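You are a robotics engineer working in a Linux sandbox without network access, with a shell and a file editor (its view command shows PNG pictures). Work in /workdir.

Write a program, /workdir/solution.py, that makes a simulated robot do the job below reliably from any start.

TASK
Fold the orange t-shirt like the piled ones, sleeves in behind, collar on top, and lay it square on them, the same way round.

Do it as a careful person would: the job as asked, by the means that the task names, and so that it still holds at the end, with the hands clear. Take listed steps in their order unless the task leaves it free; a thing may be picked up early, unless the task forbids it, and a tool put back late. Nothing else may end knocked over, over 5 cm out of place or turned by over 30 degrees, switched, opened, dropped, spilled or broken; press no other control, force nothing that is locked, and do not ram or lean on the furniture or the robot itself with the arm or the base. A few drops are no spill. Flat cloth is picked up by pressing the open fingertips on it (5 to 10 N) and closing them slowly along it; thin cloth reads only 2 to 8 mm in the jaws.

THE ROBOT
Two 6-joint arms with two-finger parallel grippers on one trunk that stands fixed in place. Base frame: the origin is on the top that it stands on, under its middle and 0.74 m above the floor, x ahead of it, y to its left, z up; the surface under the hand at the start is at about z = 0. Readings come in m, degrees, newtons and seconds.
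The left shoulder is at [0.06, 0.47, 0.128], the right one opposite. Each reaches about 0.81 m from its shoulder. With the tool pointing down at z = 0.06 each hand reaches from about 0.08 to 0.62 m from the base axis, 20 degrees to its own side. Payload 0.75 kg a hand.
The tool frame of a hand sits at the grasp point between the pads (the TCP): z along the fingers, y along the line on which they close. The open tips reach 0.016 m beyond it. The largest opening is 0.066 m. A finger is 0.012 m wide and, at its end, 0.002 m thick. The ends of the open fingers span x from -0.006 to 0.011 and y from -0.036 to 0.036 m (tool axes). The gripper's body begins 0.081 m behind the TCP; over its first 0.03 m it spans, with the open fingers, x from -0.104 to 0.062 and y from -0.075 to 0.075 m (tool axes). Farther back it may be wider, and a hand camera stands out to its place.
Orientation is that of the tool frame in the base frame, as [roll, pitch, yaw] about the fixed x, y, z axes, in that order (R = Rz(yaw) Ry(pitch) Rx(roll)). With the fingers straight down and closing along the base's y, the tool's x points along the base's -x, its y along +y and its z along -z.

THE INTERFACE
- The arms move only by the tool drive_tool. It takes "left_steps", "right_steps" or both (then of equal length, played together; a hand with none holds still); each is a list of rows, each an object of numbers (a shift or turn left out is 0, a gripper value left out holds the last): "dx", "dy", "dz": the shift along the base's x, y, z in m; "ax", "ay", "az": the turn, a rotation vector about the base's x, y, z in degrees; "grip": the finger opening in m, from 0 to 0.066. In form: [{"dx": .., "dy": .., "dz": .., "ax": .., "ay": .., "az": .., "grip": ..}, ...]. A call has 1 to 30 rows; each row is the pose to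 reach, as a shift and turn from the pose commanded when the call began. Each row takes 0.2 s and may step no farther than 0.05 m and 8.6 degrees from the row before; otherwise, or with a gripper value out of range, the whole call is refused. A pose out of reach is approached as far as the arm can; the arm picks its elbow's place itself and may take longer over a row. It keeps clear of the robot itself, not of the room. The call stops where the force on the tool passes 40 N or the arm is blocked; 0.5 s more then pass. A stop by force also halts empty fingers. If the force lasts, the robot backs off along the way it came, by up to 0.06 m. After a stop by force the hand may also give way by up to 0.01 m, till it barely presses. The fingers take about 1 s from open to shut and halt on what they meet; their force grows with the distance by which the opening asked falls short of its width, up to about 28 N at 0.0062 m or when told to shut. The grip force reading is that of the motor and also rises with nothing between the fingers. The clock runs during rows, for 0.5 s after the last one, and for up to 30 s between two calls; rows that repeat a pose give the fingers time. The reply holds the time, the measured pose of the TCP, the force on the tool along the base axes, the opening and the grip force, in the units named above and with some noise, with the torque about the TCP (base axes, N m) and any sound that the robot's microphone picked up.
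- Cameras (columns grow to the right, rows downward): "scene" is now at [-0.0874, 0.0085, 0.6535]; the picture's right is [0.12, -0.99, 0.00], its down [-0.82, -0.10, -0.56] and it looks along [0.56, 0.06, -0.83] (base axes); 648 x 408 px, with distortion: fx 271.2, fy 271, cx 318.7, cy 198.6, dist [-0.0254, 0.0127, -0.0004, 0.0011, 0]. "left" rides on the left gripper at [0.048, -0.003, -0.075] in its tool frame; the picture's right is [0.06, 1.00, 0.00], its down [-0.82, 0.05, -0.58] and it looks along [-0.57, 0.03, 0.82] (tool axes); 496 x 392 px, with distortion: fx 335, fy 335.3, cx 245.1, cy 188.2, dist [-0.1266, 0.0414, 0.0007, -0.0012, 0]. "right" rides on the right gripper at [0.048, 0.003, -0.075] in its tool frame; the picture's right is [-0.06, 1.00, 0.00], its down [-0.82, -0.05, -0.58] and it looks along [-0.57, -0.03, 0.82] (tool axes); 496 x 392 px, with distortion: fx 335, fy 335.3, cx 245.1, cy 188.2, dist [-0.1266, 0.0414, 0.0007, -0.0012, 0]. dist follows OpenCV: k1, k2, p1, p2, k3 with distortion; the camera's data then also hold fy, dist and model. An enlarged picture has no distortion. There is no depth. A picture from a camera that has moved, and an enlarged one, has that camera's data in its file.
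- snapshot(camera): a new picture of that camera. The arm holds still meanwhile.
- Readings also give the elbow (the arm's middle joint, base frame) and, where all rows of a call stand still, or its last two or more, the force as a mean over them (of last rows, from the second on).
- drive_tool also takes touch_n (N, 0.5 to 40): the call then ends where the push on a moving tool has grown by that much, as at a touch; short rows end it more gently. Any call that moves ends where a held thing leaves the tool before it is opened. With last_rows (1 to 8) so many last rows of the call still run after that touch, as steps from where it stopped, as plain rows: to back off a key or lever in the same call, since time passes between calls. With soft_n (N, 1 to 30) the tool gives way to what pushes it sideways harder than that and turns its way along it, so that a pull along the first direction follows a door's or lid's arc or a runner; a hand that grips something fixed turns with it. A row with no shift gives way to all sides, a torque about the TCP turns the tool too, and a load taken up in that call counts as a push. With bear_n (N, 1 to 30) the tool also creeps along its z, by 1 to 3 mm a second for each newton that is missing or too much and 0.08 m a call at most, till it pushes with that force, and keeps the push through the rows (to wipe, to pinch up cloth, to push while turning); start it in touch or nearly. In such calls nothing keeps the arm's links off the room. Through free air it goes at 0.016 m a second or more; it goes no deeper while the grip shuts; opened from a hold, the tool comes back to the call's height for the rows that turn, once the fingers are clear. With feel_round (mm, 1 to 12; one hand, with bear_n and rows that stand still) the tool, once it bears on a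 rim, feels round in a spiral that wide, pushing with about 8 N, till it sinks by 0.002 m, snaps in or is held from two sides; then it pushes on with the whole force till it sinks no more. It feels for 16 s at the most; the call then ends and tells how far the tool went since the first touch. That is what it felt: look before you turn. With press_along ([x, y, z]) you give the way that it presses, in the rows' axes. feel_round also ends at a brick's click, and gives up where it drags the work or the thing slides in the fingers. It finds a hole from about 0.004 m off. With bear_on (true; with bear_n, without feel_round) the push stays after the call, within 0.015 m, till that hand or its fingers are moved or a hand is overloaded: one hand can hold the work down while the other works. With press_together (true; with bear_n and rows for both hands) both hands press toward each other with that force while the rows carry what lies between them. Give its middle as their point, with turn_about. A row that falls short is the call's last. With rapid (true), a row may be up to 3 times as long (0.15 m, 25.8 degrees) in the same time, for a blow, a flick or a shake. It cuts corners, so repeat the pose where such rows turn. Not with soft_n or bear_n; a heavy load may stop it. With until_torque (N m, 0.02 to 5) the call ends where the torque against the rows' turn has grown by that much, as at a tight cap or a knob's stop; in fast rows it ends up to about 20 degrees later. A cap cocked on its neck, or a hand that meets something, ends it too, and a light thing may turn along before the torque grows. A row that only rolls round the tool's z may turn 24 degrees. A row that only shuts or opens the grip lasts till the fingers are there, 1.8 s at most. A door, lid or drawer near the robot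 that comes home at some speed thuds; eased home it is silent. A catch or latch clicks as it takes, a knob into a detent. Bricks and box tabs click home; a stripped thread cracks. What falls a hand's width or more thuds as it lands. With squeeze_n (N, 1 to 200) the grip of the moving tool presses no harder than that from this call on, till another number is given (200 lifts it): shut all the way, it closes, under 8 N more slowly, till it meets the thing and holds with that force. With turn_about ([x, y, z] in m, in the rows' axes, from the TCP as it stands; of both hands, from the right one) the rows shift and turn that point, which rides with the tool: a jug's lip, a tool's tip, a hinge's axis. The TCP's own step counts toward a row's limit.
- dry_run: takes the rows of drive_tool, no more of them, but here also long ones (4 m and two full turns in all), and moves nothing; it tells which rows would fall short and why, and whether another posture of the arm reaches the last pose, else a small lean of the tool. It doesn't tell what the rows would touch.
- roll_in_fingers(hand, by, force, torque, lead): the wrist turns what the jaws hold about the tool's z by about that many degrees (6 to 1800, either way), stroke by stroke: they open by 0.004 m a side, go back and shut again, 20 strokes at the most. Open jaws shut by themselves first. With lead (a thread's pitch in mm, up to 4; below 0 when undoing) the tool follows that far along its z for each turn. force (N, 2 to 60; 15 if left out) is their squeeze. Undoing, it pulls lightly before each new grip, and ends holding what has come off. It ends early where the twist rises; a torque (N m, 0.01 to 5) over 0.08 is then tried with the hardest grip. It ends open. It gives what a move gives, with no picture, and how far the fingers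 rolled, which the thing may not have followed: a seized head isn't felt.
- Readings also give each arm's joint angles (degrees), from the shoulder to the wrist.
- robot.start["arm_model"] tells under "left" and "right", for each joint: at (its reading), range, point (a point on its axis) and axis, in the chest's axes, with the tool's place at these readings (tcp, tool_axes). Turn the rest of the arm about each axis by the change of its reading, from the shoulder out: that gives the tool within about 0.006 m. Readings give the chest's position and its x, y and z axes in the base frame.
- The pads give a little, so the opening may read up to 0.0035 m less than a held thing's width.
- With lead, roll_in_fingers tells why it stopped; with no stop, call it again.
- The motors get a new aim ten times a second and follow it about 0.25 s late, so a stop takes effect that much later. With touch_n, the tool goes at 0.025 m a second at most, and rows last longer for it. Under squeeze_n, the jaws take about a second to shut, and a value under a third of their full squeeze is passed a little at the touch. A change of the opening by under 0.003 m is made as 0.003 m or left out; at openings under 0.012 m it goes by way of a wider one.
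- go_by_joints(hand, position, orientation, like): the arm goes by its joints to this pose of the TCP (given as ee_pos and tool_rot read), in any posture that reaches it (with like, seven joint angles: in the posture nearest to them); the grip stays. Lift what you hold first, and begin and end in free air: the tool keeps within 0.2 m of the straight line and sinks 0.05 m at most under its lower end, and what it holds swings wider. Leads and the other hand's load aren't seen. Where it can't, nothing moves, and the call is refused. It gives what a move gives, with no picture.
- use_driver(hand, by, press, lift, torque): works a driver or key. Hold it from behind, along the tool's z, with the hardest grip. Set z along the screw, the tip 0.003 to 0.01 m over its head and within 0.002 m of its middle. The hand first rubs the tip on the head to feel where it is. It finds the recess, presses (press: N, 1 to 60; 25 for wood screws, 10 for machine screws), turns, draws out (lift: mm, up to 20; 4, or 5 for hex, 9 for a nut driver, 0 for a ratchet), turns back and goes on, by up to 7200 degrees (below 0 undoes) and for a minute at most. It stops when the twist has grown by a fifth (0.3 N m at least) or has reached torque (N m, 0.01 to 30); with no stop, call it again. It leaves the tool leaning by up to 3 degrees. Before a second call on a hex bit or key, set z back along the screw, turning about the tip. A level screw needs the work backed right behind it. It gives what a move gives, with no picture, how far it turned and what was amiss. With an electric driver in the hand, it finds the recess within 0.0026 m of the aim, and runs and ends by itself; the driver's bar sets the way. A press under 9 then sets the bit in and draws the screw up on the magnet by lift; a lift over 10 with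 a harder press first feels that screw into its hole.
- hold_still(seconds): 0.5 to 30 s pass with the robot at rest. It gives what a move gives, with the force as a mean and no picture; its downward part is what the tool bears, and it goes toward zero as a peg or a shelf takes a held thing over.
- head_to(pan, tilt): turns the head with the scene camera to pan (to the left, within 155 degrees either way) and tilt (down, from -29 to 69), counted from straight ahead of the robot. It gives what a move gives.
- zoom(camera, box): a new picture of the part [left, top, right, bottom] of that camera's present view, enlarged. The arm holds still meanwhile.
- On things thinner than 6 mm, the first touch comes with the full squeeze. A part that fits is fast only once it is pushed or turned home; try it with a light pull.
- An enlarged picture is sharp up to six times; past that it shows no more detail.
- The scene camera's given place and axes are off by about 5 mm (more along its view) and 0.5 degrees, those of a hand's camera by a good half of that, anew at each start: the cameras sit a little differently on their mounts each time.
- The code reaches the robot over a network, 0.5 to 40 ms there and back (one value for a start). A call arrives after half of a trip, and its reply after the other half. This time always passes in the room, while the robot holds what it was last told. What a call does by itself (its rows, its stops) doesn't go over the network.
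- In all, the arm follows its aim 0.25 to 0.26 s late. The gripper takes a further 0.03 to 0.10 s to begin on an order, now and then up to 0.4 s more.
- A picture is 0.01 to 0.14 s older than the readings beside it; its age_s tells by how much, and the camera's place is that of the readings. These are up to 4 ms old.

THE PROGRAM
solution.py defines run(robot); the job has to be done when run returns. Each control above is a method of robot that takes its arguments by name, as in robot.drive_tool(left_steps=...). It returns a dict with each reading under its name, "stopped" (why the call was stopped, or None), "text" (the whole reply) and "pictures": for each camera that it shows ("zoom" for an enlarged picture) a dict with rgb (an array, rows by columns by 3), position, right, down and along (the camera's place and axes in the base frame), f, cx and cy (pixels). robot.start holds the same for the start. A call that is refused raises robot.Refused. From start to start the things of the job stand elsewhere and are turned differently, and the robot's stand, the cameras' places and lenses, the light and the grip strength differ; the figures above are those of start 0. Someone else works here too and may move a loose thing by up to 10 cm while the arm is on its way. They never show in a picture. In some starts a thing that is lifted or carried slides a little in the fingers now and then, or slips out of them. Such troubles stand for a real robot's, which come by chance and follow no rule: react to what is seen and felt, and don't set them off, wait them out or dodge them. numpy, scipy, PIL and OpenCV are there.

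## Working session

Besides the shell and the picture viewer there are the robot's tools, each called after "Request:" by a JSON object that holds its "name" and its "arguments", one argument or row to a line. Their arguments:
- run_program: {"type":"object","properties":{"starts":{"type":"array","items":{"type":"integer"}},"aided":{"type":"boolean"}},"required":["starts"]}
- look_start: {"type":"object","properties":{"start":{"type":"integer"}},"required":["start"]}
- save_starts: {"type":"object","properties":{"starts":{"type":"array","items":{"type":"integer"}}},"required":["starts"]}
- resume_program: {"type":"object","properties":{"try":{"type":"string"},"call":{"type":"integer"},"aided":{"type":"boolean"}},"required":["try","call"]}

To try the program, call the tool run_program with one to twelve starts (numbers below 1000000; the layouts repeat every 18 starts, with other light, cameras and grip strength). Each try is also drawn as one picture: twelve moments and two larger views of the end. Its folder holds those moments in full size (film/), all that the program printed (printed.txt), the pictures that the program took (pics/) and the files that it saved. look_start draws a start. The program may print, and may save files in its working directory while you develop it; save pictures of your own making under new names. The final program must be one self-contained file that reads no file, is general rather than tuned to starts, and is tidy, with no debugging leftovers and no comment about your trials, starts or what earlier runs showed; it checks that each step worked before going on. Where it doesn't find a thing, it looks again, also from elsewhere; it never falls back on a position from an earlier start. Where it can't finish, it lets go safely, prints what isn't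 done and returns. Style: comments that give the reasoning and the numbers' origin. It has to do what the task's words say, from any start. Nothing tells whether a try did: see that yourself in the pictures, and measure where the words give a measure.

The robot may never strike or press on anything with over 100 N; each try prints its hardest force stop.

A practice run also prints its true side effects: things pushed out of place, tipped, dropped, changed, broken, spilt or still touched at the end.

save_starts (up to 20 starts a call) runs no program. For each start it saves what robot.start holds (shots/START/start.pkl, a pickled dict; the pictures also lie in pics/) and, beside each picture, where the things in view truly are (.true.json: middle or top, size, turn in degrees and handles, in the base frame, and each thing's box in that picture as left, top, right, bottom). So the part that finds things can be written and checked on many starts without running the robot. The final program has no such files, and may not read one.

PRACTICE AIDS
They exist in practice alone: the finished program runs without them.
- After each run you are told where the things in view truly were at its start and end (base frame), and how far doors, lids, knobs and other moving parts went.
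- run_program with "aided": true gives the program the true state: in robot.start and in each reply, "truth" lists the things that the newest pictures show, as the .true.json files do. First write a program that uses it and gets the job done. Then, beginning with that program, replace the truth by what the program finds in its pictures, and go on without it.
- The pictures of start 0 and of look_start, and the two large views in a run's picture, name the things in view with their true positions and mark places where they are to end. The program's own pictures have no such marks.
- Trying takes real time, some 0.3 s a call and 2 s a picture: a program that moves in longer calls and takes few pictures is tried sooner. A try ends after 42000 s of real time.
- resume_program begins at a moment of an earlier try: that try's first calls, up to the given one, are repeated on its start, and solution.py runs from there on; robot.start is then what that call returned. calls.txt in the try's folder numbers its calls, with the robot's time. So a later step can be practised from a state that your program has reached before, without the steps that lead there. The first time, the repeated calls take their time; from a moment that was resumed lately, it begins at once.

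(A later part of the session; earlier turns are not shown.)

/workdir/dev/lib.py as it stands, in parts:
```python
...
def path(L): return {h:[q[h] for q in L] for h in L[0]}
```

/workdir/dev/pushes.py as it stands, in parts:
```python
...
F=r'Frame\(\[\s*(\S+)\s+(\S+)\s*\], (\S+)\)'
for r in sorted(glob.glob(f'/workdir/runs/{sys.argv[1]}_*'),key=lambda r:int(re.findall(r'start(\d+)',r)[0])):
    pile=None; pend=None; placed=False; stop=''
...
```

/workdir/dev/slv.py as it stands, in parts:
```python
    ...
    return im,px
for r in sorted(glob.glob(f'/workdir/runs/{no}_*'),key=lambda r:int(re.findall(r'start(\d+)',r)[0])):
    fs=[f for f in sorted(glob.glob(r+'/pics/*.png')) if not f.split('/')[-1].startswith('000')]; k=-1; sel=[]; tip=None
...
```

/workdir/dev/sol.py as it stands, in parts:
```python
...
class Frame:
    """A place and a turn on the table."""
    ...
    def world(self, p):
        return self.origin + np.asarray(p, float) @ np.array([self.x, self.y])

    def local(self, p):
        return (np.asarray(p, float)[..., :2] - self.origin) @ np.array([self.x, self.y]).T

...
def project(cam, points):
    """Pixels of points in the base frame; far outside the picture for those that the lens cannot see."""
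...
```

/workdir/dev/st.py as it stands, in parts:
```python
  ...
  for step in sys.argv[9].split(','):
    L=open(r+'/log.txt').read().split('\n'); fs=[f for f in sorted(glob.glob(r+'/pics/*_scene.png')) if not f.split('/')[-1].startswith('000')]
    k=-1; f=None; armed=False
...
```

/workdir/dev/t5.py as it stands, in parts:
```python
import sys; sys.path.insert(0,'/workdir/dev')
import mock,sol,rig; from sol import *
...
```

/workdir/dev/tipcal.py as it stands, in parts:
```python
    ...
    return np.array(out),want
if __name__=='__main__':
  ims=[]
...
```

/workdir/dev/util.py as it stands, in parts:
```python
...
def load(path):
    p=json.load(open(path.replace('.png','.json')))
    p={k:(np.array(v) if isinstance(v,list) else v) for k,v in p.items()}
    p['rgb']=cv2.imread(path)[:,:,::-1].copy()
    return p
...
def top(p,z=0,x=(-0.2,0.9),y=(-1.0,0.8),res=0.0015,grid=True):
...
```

View /workdir/view/t15.png

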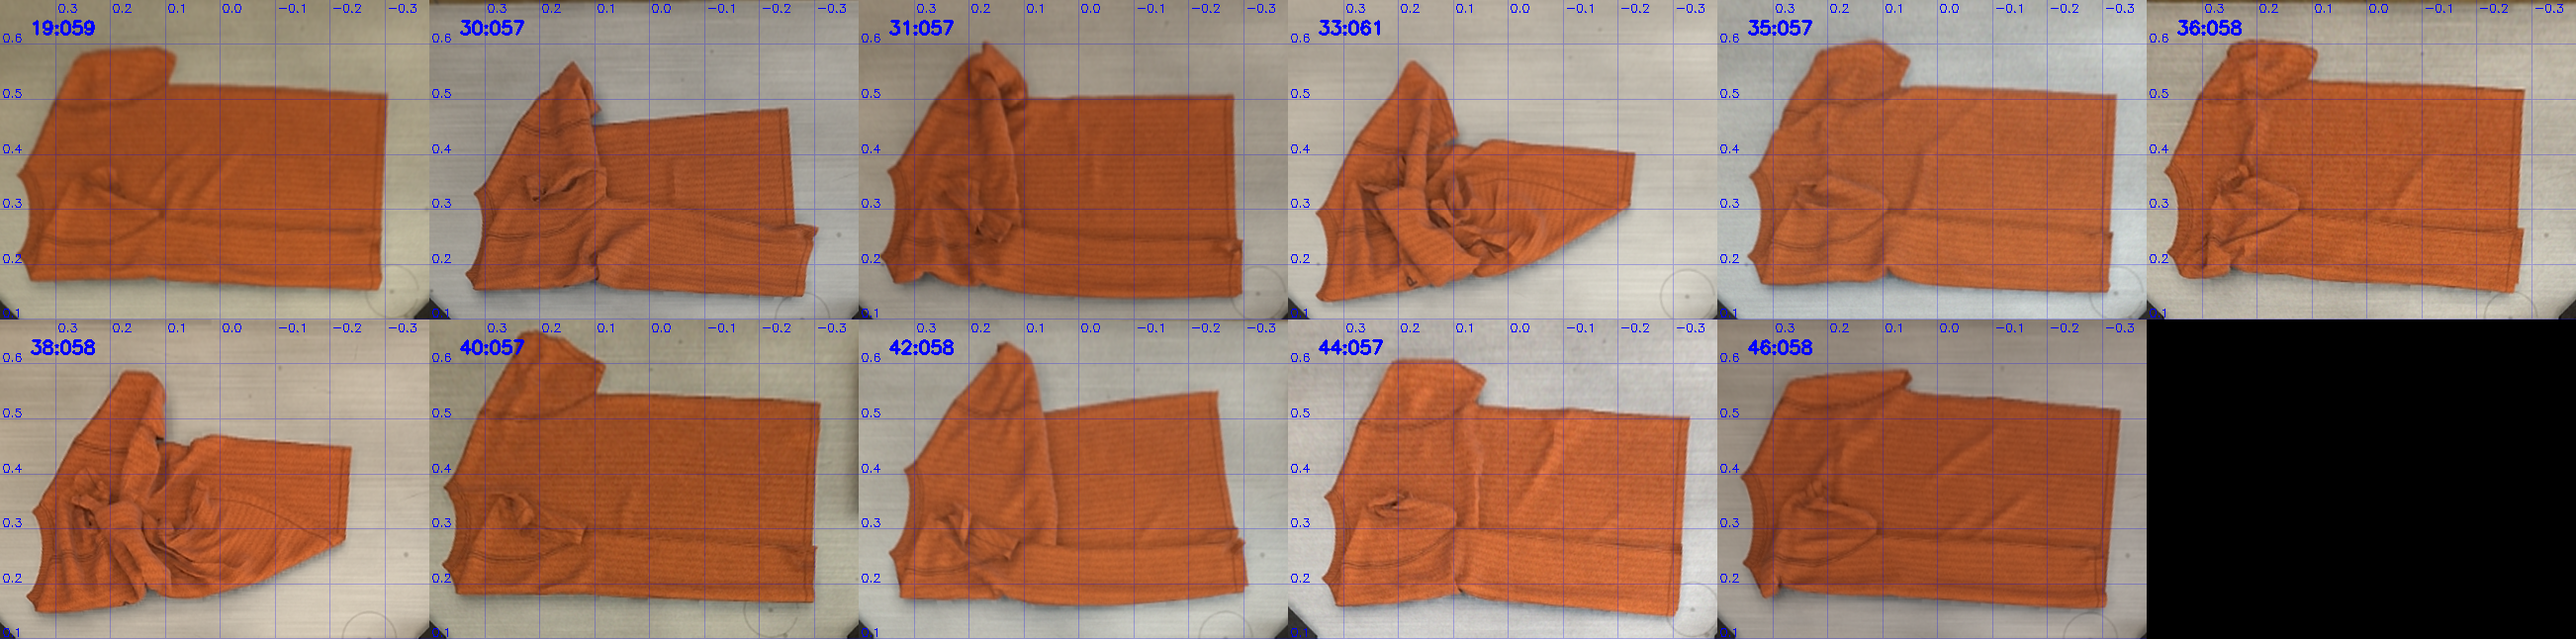

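View /workdir/view/t.png

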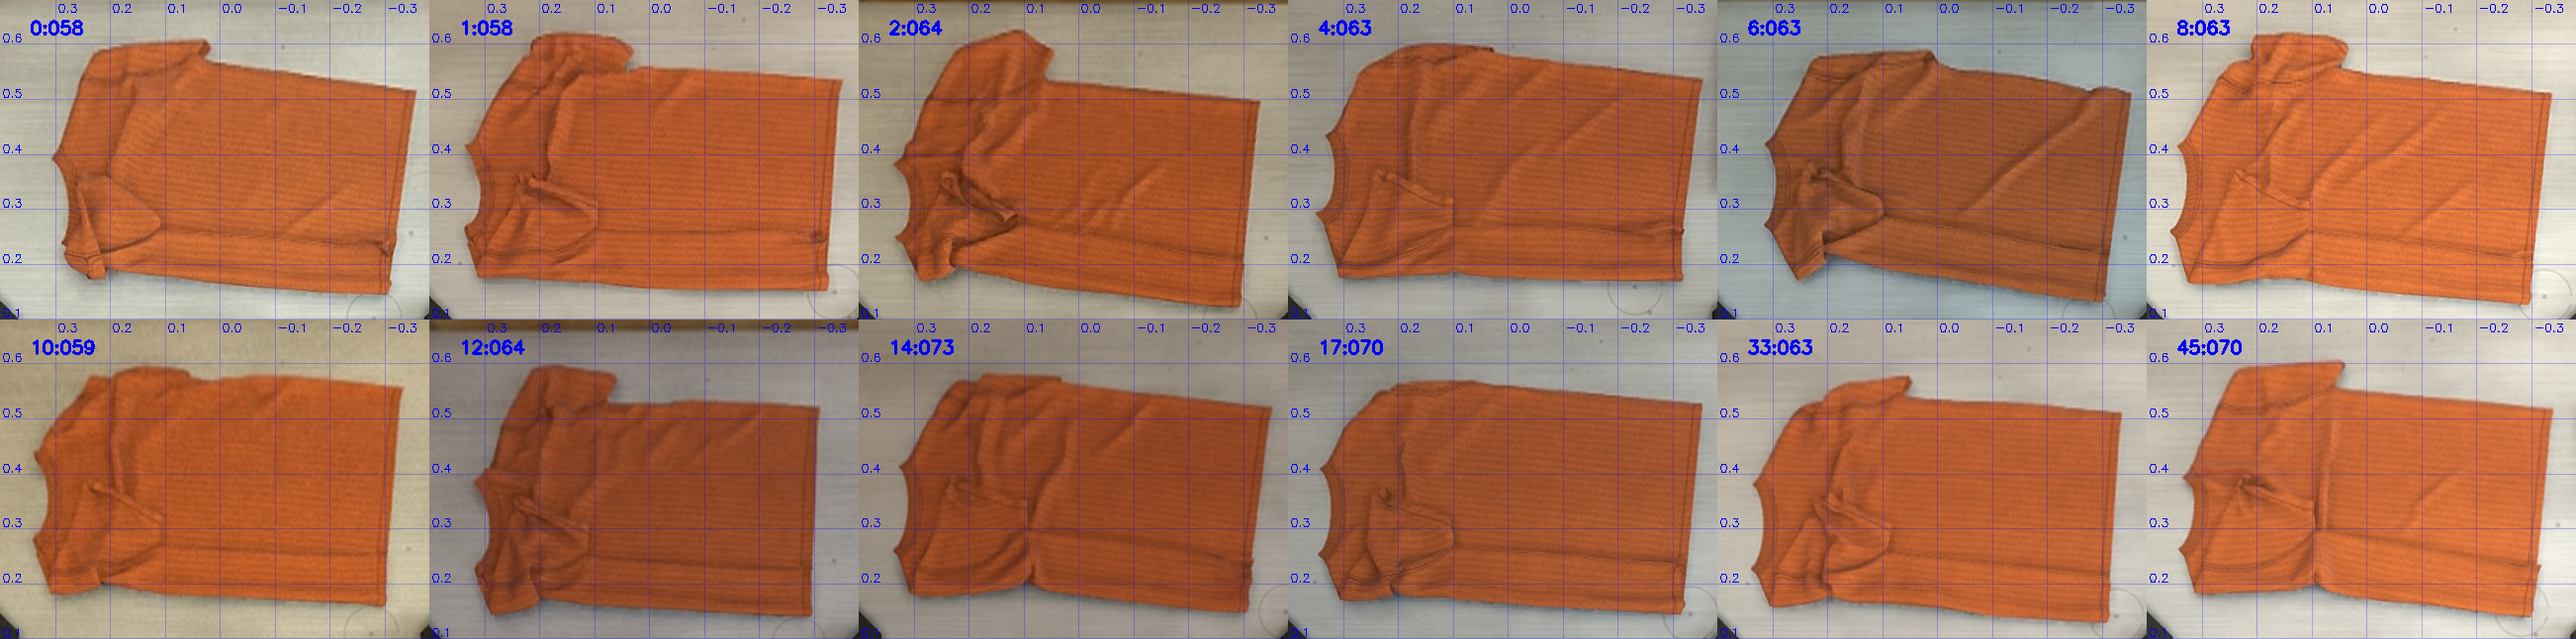

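```bash
cd /workdir; cat dev/util.py; grep -n "lean" -A32 runs/017_start2/log.txt | cut -c1-220 | head -70; grep -A1 PLACED runs/017_*/log.txt | grep top_z | cut -c1-200
```

```text
import cv2,numpy as np,json,pickle
def load(path):
    p=json.load(open(path.replace('.png','.json')))
    p={k:(np.array(v) if isinstance(v,list) else v) for k,v in p.items()}
    p['rgb']=cv2.imread(path)[:,:,::-1].copy()
    return p
def project(p,P):
    d=np.asarray(P,float)-p['position']
    z=d@p['along']; z=np.where(z>1e-3,z,np.nan)
    x=d@p['right']/z; y=d@p['down']/z
    if 'dist' in p:
        k1,k2,p1,p2,k3=p['dist']; r=x*x+y*y; s=1+k1*r+k2*r*r+k3*r**3
        x,y=x*s+2*p1*x*y+p2*(r+2*x*x), y*s+p1*(r+2*y*y)+2*p2*x*y
    return np.stack([p['f']*x+p['cx'],p.get('fy',p['f'])*y+p['cy']],-1)
def top(p,z=0,x=(-0.2,0.9),y=(-1.0,0.8),res=0.0015,grid=True):
    xs=np.arange(x[1],x[0],-res); ys=np.arange(y[1],y[0],-res)
    X,Y=np.meshgrid(xs,ys,indexing='ij')
    uv=np.nan_to_num(project(p,np.stack([X,Y,np.full_like(X,z)],-1)),nan=-10).astype(np.float32)
    im=cv2.remap(p['rgb'],uv[...,0],uv[...,1],cv2.INTER_CUBIC)[:,:,::-1].copy()
    if grid:
        o=im.copy()
        for gx in np.arange(np.ceil(x[0]*10)/10,x[1],0.1):
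            r=int(round((x[1]-gx)/res)); cv2.line(o,(0,r),(im.shape[1],r),(255,0,0),1); cv2.putText(im,f'{gx:.1f}',(2,r-2),0,0.4,(255,0,0),1); cv2.putText(o,f'{gx:.1f}',(2,r-2),0,0.4,(255,0,0),1)
        for gy in np.arange(np.ceil(y[0]*10)/10,y[1],0.1):
            c=int(round((y[1]-gy)/res)); cv2.line(o,(c,0),(c,im.shape[0]),(255,0,0),1); cv2.putText(im,f'{gy:.1f}',(c+2,12),0,0.4,(255,0,0),1); cv2.putText(o,f'{gy:.1f}',(c+2,12),0,0.4,(255,0,0),1)
        im=cv2.addWeighted(im,0.75,o,0.25,0)
    return im
229:  lean {'left': np.float64(3.8669554017882777), 'right': np.float64(24.14596936145977)} 0.22344797428373295
230-184 place.carry            t=218.2 (6299s) L [459 195 370] Fz -1.6 w 6.6/15 | R [229 130 351] Fz -1.6 w 6.7/28 
231-186   [scene]
232-pile Frame([ 0.42  -0.156], 12.1) 1.0 top Frame([ 0.415 -0.153], 12.1) []
233-187 place.carry            t=224.2 (6733s) L [531  -6 384] Fz -0.8 w 6.6/15 | R [ 586 -240  406] Fz -4.6 w 6.6/26 
234-188   [scene]
235-189 place.carry            t=228.8 (7010s) L [264 -55 123] Fz 0.5 w 6.2/14 | R [ 313 -308  121] Fz -1.1 w 6.6/26 
236-190   [left]
237-191   [right]
238-  foot {'left': array([-0.01 , -0.01 , -0.01 , -0.01 , -0.012, -0.017]), 'right': array([-0.003, -0.004, -0.005, -0.006, -0.007, -0.008])}
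239-192 place.carry            t=229.9 (7076s) L [242 -64  76] Fz 2.6 w 6.6/15 | R [ 290 -313   74] Fz 1.6 w 6.6/26 
240-193   [scene]
241-194   [left]
242-195   [right]
243-196 place.release          t=231.1 (7159s) L [240 -64  73] Fz 0.4 w 19.5/0 | R [ 290 -313   72] Fz 0.6 w 19.5/0 
244-197 place.release          t=232.0 (7220s) L [204 -68  71] Fz 0.5 w 19.5/0 | R [ 257 -322   76] Fz 0.1 w 19.5/0 
245-198 place.release          t=233.0 (7277s) L [205 -68 116] Fz -1.0 w 34.6/0 | R [ 252 -323  131] Fz -1.8 w 34.6/0 
246-199 release.park           t=236.7 (7289s) L [241 556 321] Fz -1.0 w 34.6/0 | R [ 243 -557  303] Fz -2.1 w 34.6/0 
247-201   [scene]
248-PLACED pile Frame([ 0.414 -0.154], 11.6) []
249-   top_z 0.074 neck [0.163, 0.0] corners [[0.142, 0.154], [-0.183, 0.129], [-0.174, -0.155], [0.153, -0.137]] own [[0.135, 0.128], [0.124, -0.103], [0.081, -0.024], [0.067, 0.091]]
250-202   [zoom]
251-203 placed.placed          t=240.9 (7302s) R [ 435 -357  314] Fz -2.7 w 65.4/0 
252-204   [right]
253-205 placed.park            t=244.2 (7311s) R [ 243 -558  305] Fz 1.2 w 65.4/0 
254-206 placed.placed          t=246.7 (7319s) L [357 114 213] Fz -1.7 w 65.4/0 
255-207   [left]
256-208 placed.park            t=249.4 (7326s) L [240 553 303] Fz -1.8 w 65.4/0 
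257-210   [scene]
258-pile Frame([ 0.415 -0.139], 13.6) 0.8 top Frame([ 0.417 -0.165], 14.4) []
259-  shove left -0.22499999999999992 0.8 to Frame([ 0.436 -0.242], 8.8)
260-211 move_pile.shove        t=254.4 (7344s) L [369  44 153] Fz -1.5 w 65.4/0 
261-212   [scene]
runs/017_start0/log.txt-   top_z 0.098 neck [0.139, -0.013] corners [[0.149, 0.126], [-0.187, 0.149], [-0.202, -0.142], [0.079, -0.15]] own [[0.105, 0.078], [0.072, -0.115], [0.036, -0.04], [0.057, 0.
runs/017_start1/log.txt-   top_z 0.075 neck [0.15, 0.037] corners [[0.133, 0.157], [-0.195, 0.138], [-0.182, -0.143], [0.131, -0.152]] own [[0.111, 0.089], [0.11, -0.078], [0.063, -0.021], [0.048, 0.0
runs/017_start10/log.txt-   top_z 0.078 neck [0.156, 0.007] corners [[0.137, 0.125], [-0.207, 0.104], [-0.178, -0.179], [0.141, -0.147]] own [[0.091, 0.08], [0.082, -0.091], [0.069, -0.043], [0.019, 0
runs/017_start12/log.txt-   top_z 0.081 neck [0.151, 0.018] corners [[0.148, 0.153], [-0.177, 0.151], [-0.164, -0.148], [0.156, -0.129]] own [[0.115, 0.063], [0.095, -0.093], [0.093, -0.066], [0.063, 
runs/017_start14/log.txt-   top_z 0.078 neck [0.153, 0.018] corners [[0.123, 0.156], [-0.188, 0.144], [-0.18, -0.138], [0.139, -0.137]] own [[0.12, 0.105], [0.109, -0.094], [0.058, -0.024], [0.044, 0.
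runs/017_start17/log.txt-   top_z 0.077 neck [0.164, 0.022] corners [[0.161, 0.125], [-0.176, 0.133], [-0.177, -0.144], [0.151, -0.144]] own [[0.125, 0.072], [0.111, -0.104], [0.074, -0.026], [0.056, 
runs/017_start2/log.txt-   top_z 0.074 neck [0.163, 0.0] corners [[0.142, 0.154], [-0.183, 0.129], [-0.174, -0.155], [0.153, -0.137]] own [[0.135, 0.128], [0.124, -0.103], [0.081, -0.024], [0.067, 0.0
runs/017_start33/log.txt-   top_z 0.082 neck [0.137, -0.003] corners [[0.123, 0.142], [-0.197, 0.114], [-0.19, -0.112], [0.118, -0.164]] own [[0.114, 0.039], [0.098, -0.107], [0.062, -0.06], [0.06, 0.
runs/017_start4/log.txt-   top_z 0.085 neck [0.162, -0.02] corners [[0.155, 0.109], [-0.18, 0.102], [-0.174, -0.147], [0.116, -0.178]] own [[0.131, 0.112], [0.1, -0.104], [0.063, -0.027], [0.074, 0.13
runs/017_start45/log.txt-   top_z 0.08 neck [0.161, 0.0] corners [[0.161, 0.113], [-0.164, 0.126], [-0.171, -0.134], [0.152, -0.132]] own [[0.121, 0.07], [0.14, -0.104], [0.068, -0.01], [0.054, 0.114]
runs/017_start6/log.txt-   top_z 0.079 neck [0.152, 0.038] corners [[0.145, 0.155], [-0.175, 0.143], [-0.171, -0.099], [0.132, -0.17]] own [[0.111, 0.063], [0.102, -0.11], [0.126, -0.111], [0.057, 0.1
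runs/017_start8/log.txt-   top_z 0.078 neck [0.167, 0.027] corners [[0.16, 0.153], [-0.167, 0.14], [-0.159, -0.139], [0.161, -0.133]] own [[0.136, 0.087], [0.135, -0.099], [0.085, -0.017], [0.072, 0.0
```

```bash
cd /workdir; cat > dev/hangv.py <<'E'
import sys,glob,re
sys.path.insert(0,'/workdir/dev')
from util import *
import sol
# hangv.py runno : the hanging packet over the pile, redrawn on the vertical plane through the hands (y = pile's y)
runs=sorted(glob.glob(f'/workdir/runs/{sys.argv[1]}_*'),key=lambda r:int(re.findall(r'start(\d+)',r)[0])); ims=[]
def cases():
  for r in runs:
    L=open(r+'/log.txt').read().split('\n'); fs=[f for f in sorted(glob.glob(r+'/pics/*_scene.png')) if not f.split('/')[-1].startswith('000')]
    k=-1; n=0
    m=[l for l in L if l.startswith('PLACED')]
    if not m: continue
    v=[float(x) for x in re.findall(r'-?\d+\.\d*',m[0])[:3]]; pile=sol.Frame(v[:2],v[2])
    for i,l in enumerate(L):
        if '[scene]' in l:
            k+=1
            if 'place.carry' in L[i-1]:
                n+=1
                if n==2:
                    p=[np.array(x.split(),float)/1000 for x in re.findall(r'[LR] \[([^\]]*)\]',L[i-1])]
                    yield r,load(fs[k]),pile,p,[l for l in L if 'top_z' in l and 'own [' in l][0]
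if __name__=='__main__':
  for r,cam,pile,p,truth in cases():
    x=pile.local((p[0]+p[1])/2)[0]; res=0.0012
    Z,Y=np.meshgrid(np.arange(0.42,-0.02,-res),np.arange(0.22,-0.22,-res),indexing='ij')
    W=pile.world(np.stack([np.full_like(Y,x),Y],-1))
    uv=np.nan_to_num(project(cam,np.dstack([W,Z])),nan=-10).astype(np.float32)
    im=cv2.remap(cam['rgb'],uv[...,0],uv[...,1],cv2.INTER_CUBIC)[:,:,::-1].copy()
    for y in(-0.138,0,0.138): c=int((0.22-y)/res); im[::4,c]=(255,0,0)
    for z in(0.1,0.2,0.3): im[int((0.42-z)/res),::4]=(255,0,0)
    cv2.putText(im,re.findall(r'start(\d+)',r)[0]+' neck y '+re.findall(r'neck \[[^,]*, ([^\]]*)',truth)[0],(5,20),0,0.6,(255,255,255),2); ims.append(im)
    print(r,np.round([pile.local(q) for q in p],3).tolist())
  while len(ims)%6: ims.append(np.zeros_like(ims[0]))
  cv2.imwrite('/workdir/view/t.png',np.vstack([np.hstack(ims[i:i+6]) for i in range(0,len(ims),6)]))
E
python dev/hangv.py 017
```

```text
/workdir/runs/017_start0 [[0.141, 0.128], [0.153, -0.134]]
/workdir/runs/017_start1 [[0.143, 0.107], [0.145, -0.101]]
/workdir/runs/017_start2 [[0.144, 0.121], [0.151, -0.119]]
/workdir/runs/017_start4 [[0.145, 0.112], [0.146, -0.108]]
/workdir/runs/017_start6 [[0.147, 0.093], [0.152, -0.095]]
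/workdir/runs/017_start8 [[0.149, 0.083], [0.153, -0.079]]
/workdir/runs/017_start10 [[0.138, 0.113], [0.142, -0.11]]
/workdir/runs/017_start12 [[0.142, 0.103], [0.144, -0.102]]
/workdir/runs/017_start14 [[0.142, 0.109], [0.151, -0.107]]
/workdir/runs/017_start17 [[0.161, 0.091], [0.158, -0.086]]
/workdir/runs/017_start33 [[0.134, 0.086], [0.131, -0.081]]
/workdir/runs/017_start45 [[0.139, 0.065], [0.149, -0.059]]
```

View /workdir/view/t.png

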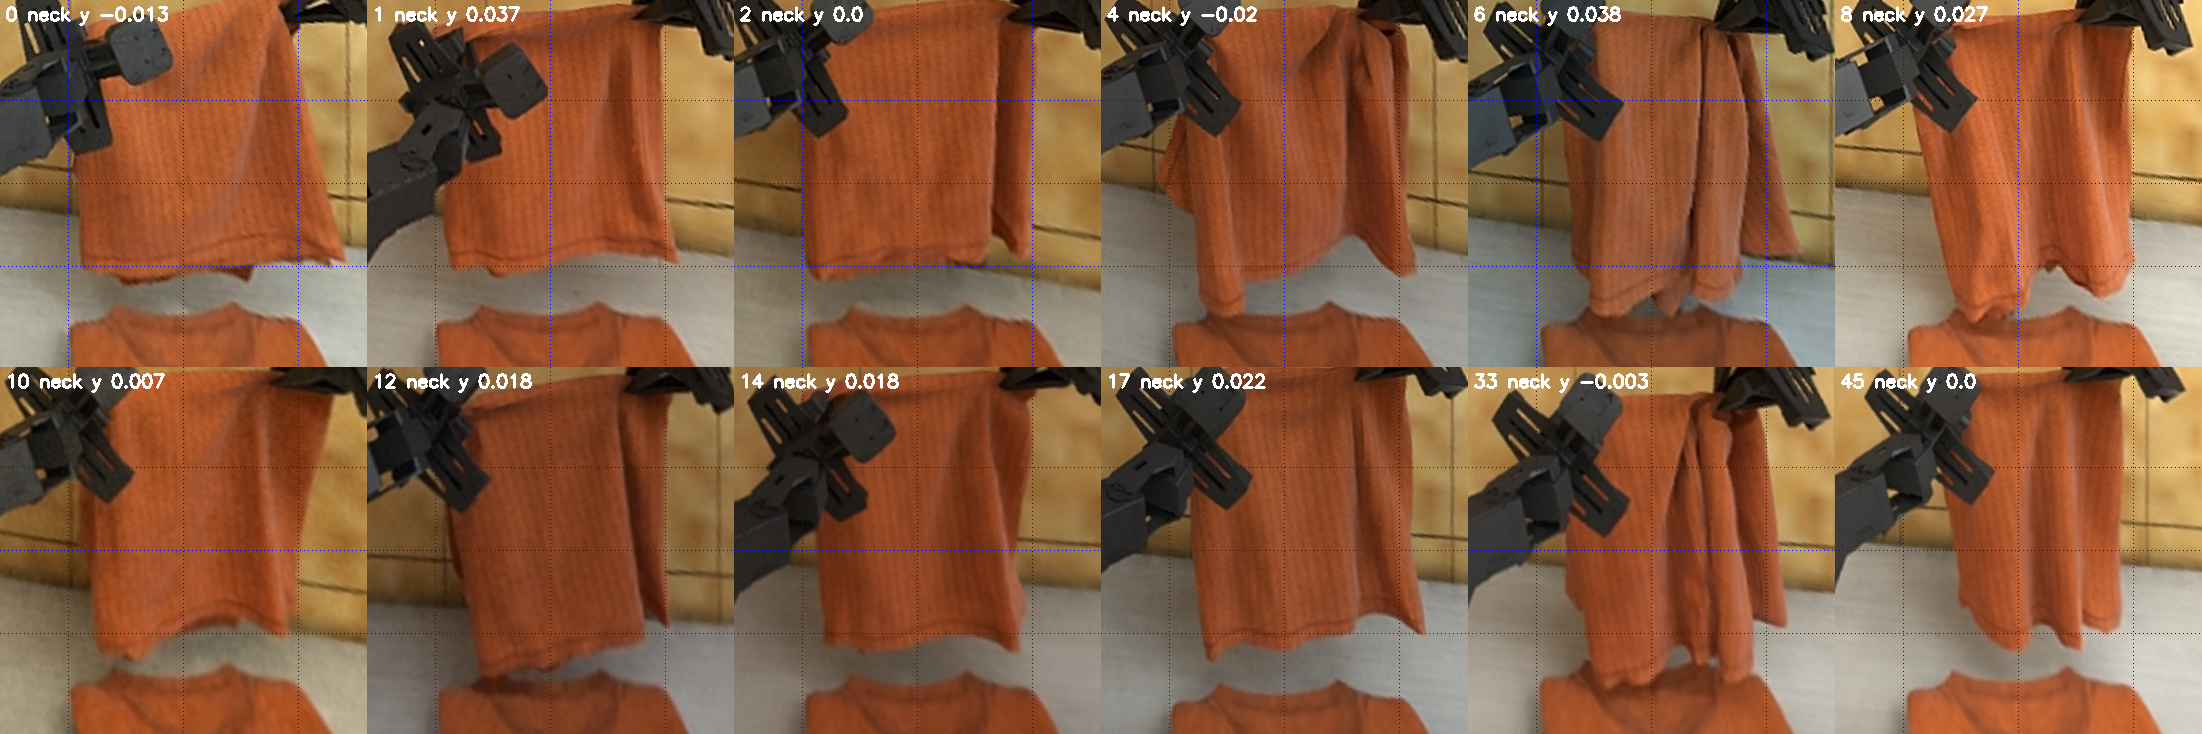

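```bash
cd /workdir; cat dev/after.py; grep -n "first_side" -A3 runs/015_start19/log.txt | cut -c1-200 | head -60; for r in runs/014_*; do echo $r $(grep -m1 '^Shape' $r/log.txt); done; for r in runs/015_*; do echo $r $(grep -m1 '^Shape' $r/log.txt); done
```

```text
import sys,glob,re
sys.path.insert(0,'/workdir/dev')
from util import *
# after.py runno starts|all cols res x0 x1 y0 y1 [which]: top views of the scene pictures that a Shape line follows
no=sys.argv[1]; runs=sorted(glob.glob(f'/workdir/runs/{no}_*'),key=lambda r:int(re.findall(r'start(\d+)',r)[0]))
if sys.argv[2]!='all': runs=[r for r in runs if re.findall(r'start(\d+)',r)[0] in sys.argv[2].split(',')]
cols=int(sys.argv[3]); res,x0,x1,y0,y1=map(float,sys.argv[4:9]); ims=[]
which=[int(i) for i in sys.argv[9].split(',')] if len(sys.argv)>9 else None
for r in runs:
    L=open(r+'/log.txt').read().split('\n'); fs=[f for f in sorted(glob.glob(r+'/pics/*_scene.png')) if not f.split('/')[-1].startswith('000')]
    k=-2 if no=='007' else -1; sel=[]
    for i,l in enumerate(L):
        if '[scene]' in l:
            k+=1
            if any(x.startswith(('Shape','SEE')) for x in L[i+1:i+2]): sel.append(fs[k])
    if which: sel=[sel[i] for i in which if -len(sel)<=i<len(sel)]
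    for f in sel:
        im=top(load(f),0.006,(x0,x1),(y0,y1),res); cv2.putText(im,re.findall(r'start(\d+)',r)[0]+':'+f.split('/')[-1][:3],(30,34),0,0.6,(255,0,0),2); ims.append(im)
while len(ims)%cols: ims.append(np.zeros_like(ims[0]))
cv2.imwrite('/workdir/view/t.png',np.vstack([np.hstack(ims[i:i+cols]) for i in range(0,len(ims),cols)]))
24: 21 first_side.grasp       t=25.7 (581s) L [ 341 -106   44] Fz 0.2 w 39.7/0 
25: 22 first_side.grasp       t=26.6 (608s) L [ 339 -109   23] Fz 1.4 w 39.7/0 
26- 23 grasp.bear             t=28.0 (720s) L [ 340 -111   21] Fz 7.9 w 39.7/0 
27: 24 first_side.grasp       t=29.3 (818s) L [ 347 -108   21] Fz 7.2 w 3.5/33 
28- 25   [left]
29: 26 first_side.carry       t=31.7 (1029s) L [329 110 188] Fz 0.3 w 3.5/33 
30- 27   [scene]
31- 28 grasp.aim              t=34.5 (1265s) R [298 -92 154] Fz -1.2 w 65.9/0 
32- 29   [right]
--
37: 32 first_side.grasp       t=36.9 (1508s) R [324 -85  47] Fz 1.0 w 40.0/0 
38: 33 first_side.grasp       t=37.9 (1590s) R [323 -87  19] Fz 1.6 w 40.0/0 
39- 34 grasp.bear             t=39.2 (1732s) R [324 -86  16] Fz 15.3 w 40.8/3 
40- 35 grasp.bear             t=40.4 (1823s) R [323 -86  16] Fz 4.6 w 40.2/1 
41: 36 first_side.grasp       t=42.1 (1998s) R [323 -86  17] Fz 7.9 w 2.2/33 
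42- 37   [right]
43: 38 first_side.carry       t=48.1 (2505s) L [569 246 616] Fz -2.1 w 2.9/34 | R [ 567 -285  567] Fz -2.3 w 2.2/32 
44- 40   [scene]
45: 42 first_side.carry       t=54.9 (2882s) L [100 254 237] Fz -0.6 w 2.6/33 | R [ 144 -300  170] Fz 1.0 w 2.2/32 
46- 43   [scene]
47: 44 first_side.carry       t=57.5 (3034s) L [314 245  45] Fz 0.7 w 2.6/33 | R [ 231 -287   40] Fz 1.7 w 2.2/33 
48- 45   [scene]
49-  side [[0.0, -0.02, -0.04, -0.06, -0.08, -0.1, -0.12, -0.14, -0.16, -0.18, -0.2, -0.22, -0.24, -0.26, -0.28], [-0.006, -0.006, -0.006, -0.008, -0.008, -0.01, -0.01, -0.01, -0.01, -0.01, -0.01, -0.
50-  side [[0.0, -0.02, -0.04, -0.06, -0.08, -0.1, -0.12, -0.14, -0.16, -0.18, -0.2, -0.22, -0.24, -0.26, -0.28], [0.362, 0.362, 0.359, 0.359, 0.359, 0.358, 0.358, 0.356, 0.356, 0.354, 0.352, 0.352, 0
--
52: 46 first_side.carry       t=58.6 (3097s) L [341 244  29] Fz 0.7 w 2.6/32 | R [ 232 -286   34] Fz 1.0 w 2.2/33 
53- 47   [scene]
54: 48 first_side.release     t=59.8 (3158s) L [343 243  28] Fz 0.3 w 34.6/0 | R [ 232 -286   33] Fz 0.6 w 35.2/0 
55: 49 first_side.release     t=60.8 (3191s) L [344 242  89] Fz -1.2 w 34.6/0 | R [ 228 -288   96] Fz -1.3 w 35.2/0 
56- 50 release.park           t=63.9 (3207s) L [243 556 310] Fz -1.6 w 34.6/0 | R [ 243 -555  303] Fz -1.6 w 35.2/0 
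57- 52   [scene]
58-Shape Frame([0.354 0.029], -2.7) length 0.662 widths 0.368 0.360 collar->low 0.110 ->high 0.258 notch 0.018 area 0.244
runs/014_start18 Shape Frame([0.374 0.031], -2.5) length 0.687 widths 0.383 0.395 collar->low 0.153 ->high 0.231 notch 0.024 area 0.271
runs/014_start19 Shape Frame([0.36 0.033], -1.2) length 0.667 widths 0.391 0.385 collar->low 0.146 ->high 0.245 notch 0.018 area 0.265
runs/014_start20 Shape Frame([0.385 0.013], -4.0) length 0.655 widths 0.366 0.392 collar->low 0.135 ->high 0.231 notch 0.005 area 0.259
runs/014_start21 Shape Frame([0.374 0.009], -5.1) length 0.670 widths 0.361 0.399 collar->low 0.117 ->high 0.244 notch 0.000 area 0.256
runs/014_start22 Shape Frame([0.368 0.033], -1.3) length 0.672 widths 0.400 0.370 collar->low 0.154 ->high 0.246 notch 0.018 area 0.263
runs/014_start23 Shape Frame([0.353 0.051], -1.0) length 0.666 widths 0.379 0.396 collar->low 0.128 ->high 0.252 notch 0.025 area 0.265
runs/014_start25 Shape Frame([0.384 0.033], -0.5) length 0.671 widths 0.353 0.399 collar->low 0.168 ->high 0.185 notch 0.006 area 0.259
runs/014_start29 Shape Frame([0.369 0.046], -1.7) length 0.687 widths 0.386 0.390 collar->low 0.143 ->high 0.243 notch 0.019 area 0.271
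runs/014_start30
runs/014_start31 Shape Frame([0.371 0.014], -4.9) length 0.668 widths 0.363 0.391 collar->low 0.135 ->high 0.228 notch 0.007 area 0.258
runs/014_start33
runs/014_start35 Shape Frame([0.362 0.01 ], -1.0) length 0.679 widths 0.395 0.388 collar->low 0.157 ->high 0.238 notch 0.021 area 0.265
runs/015_start19 Shape Frame([0.354 0.029], -2.7) length 0.662 widths 0.368 0.360 collar->low 0.110 ->high 0.258 notch 0.018 area 0.244
runs/015_start29
runs/015_start30 Shape Frame([0.314 0.013], 1.2) length 0.590 widths 0.280 0.345 collar->low 0.093 ->high 0.186 notch 0.020 area 0.192
runs/015_start31 Shape Frame([0.334 0.02 ], -1.4) length 0.638 widths 0.341 0.384 collar->low 0.129 ->high 0.212 notch 0.017 area 0.234
runs/015_start33 Shape Frame([0.32 0.097], 4.1) length 0.403 widths 0.328 0.218 collar->low 0.095 ->high 0.233 notch 0.019 area 0.145
runs/015_start35 Shape Frame([0.351 0.006], -2.8) length 0.659 widths 0.366 0.364 collar->low 0.114 ->high 0.252 notch 0.019 area 0.244
runs/015_start36 Shape Frame([0.36 0.036], -3.4) length 0.640 widths 0.359 0.372 collar->low 0.106 ->high 0.253 notch 0.020 area 0.241
runs/015_start38 Shape Frame([0.339 0.075], 2.9) length 0.500 widths 0.349 0.246 collar->low 0.117 ->high 0.232 notch 0.020 area 0.168
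runs/015_start40 Shape Frame([0.373 0.032], -2.1) length 0.673 widths 0.376 0.369 collar->low 0.123 ->high 0.253 notch 0.019 area 0.259
runs/015_start42 Shape Frame([0.355 0.017], 2.9) length 0.601 widths 0.321 0.393 collar->low 0.168 ->high 0.153 notch 0.019 area 0.227
runs/015_start44 Shape Frame([0.353 0.004], -3.7) length 0.652 widths 0.351 0.366 collar->low 0.095 ->high 0.256 notch 0.019 area 0.244
runs/015_start46 Shape Frame([0.363 0.01 ], -4.2) length 0.675 widths 0.386 0.372 collar->low 0.128 ->high 0.258 notch 0.020 area 0.254
```

```bash
cd /workdir; cat > dev/held.py <<'E'
import sys,glob,re
sys.path.insert(0,'/workdir/dev')
from util import *
# held.py runno starts|all cols res x0 x1 y0 y1 step : top view of the scene picture that a 'side' line follows, in that step
no=sys.argv[1]; runs=sorted(glob.glob(f'/workdir/runs/{no}_*'),key=lambda r:int(re.findall(r'start(\d+)',r)[0]))
if sys.argv[2]!='all': runs=[r for r in runs if re.findall(r'start(\d+)',r)[0] in sys.argv[2].split(',')]
cols=int(sys.argv[3]); res,x0,x1,y0,y1=map(float,sys.argv[4:9]); ims=[]
for r in runs:
    L=open(r+'/log.txt').read().split('\n'); fs=[f for f in sorted(glob.glob(r+'/pics/*_scene.png')) if not f.split('/')[-1].startswith('000')]
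    k=-1
    for i,l in enumerate(L):
        if '[scene]' in l:
            k+=1
            if re.search(sys.argv[9],L[i-1]) and (len(sys.argv)>10 or L[i+1].startswith('  side')):
                im=top(load(fs[k]),0.008,(x0,x1),(y0,y1),res); cv2.putText(im,re.findall(r'start(\d+)',r)[0]+':'+fs[k].split('/')[-1][:3],(30,34),0,0.6,(255,0,0),2); ims.append(im)
while len(ims)%cols: ims.append(np.zeros_like(ims[0]))
cv2.imwrite('/workdir/view/t.png',np.vstack([np.hstack(ims[i:i+cols]) for i in range(0,len(ims),cols)]))
E
python dev/held.py 015 19,35,36,40,44,46 3 0.0014 0.05 0.68 -0.38 0.45 first_side
```

```text
(no output)
```

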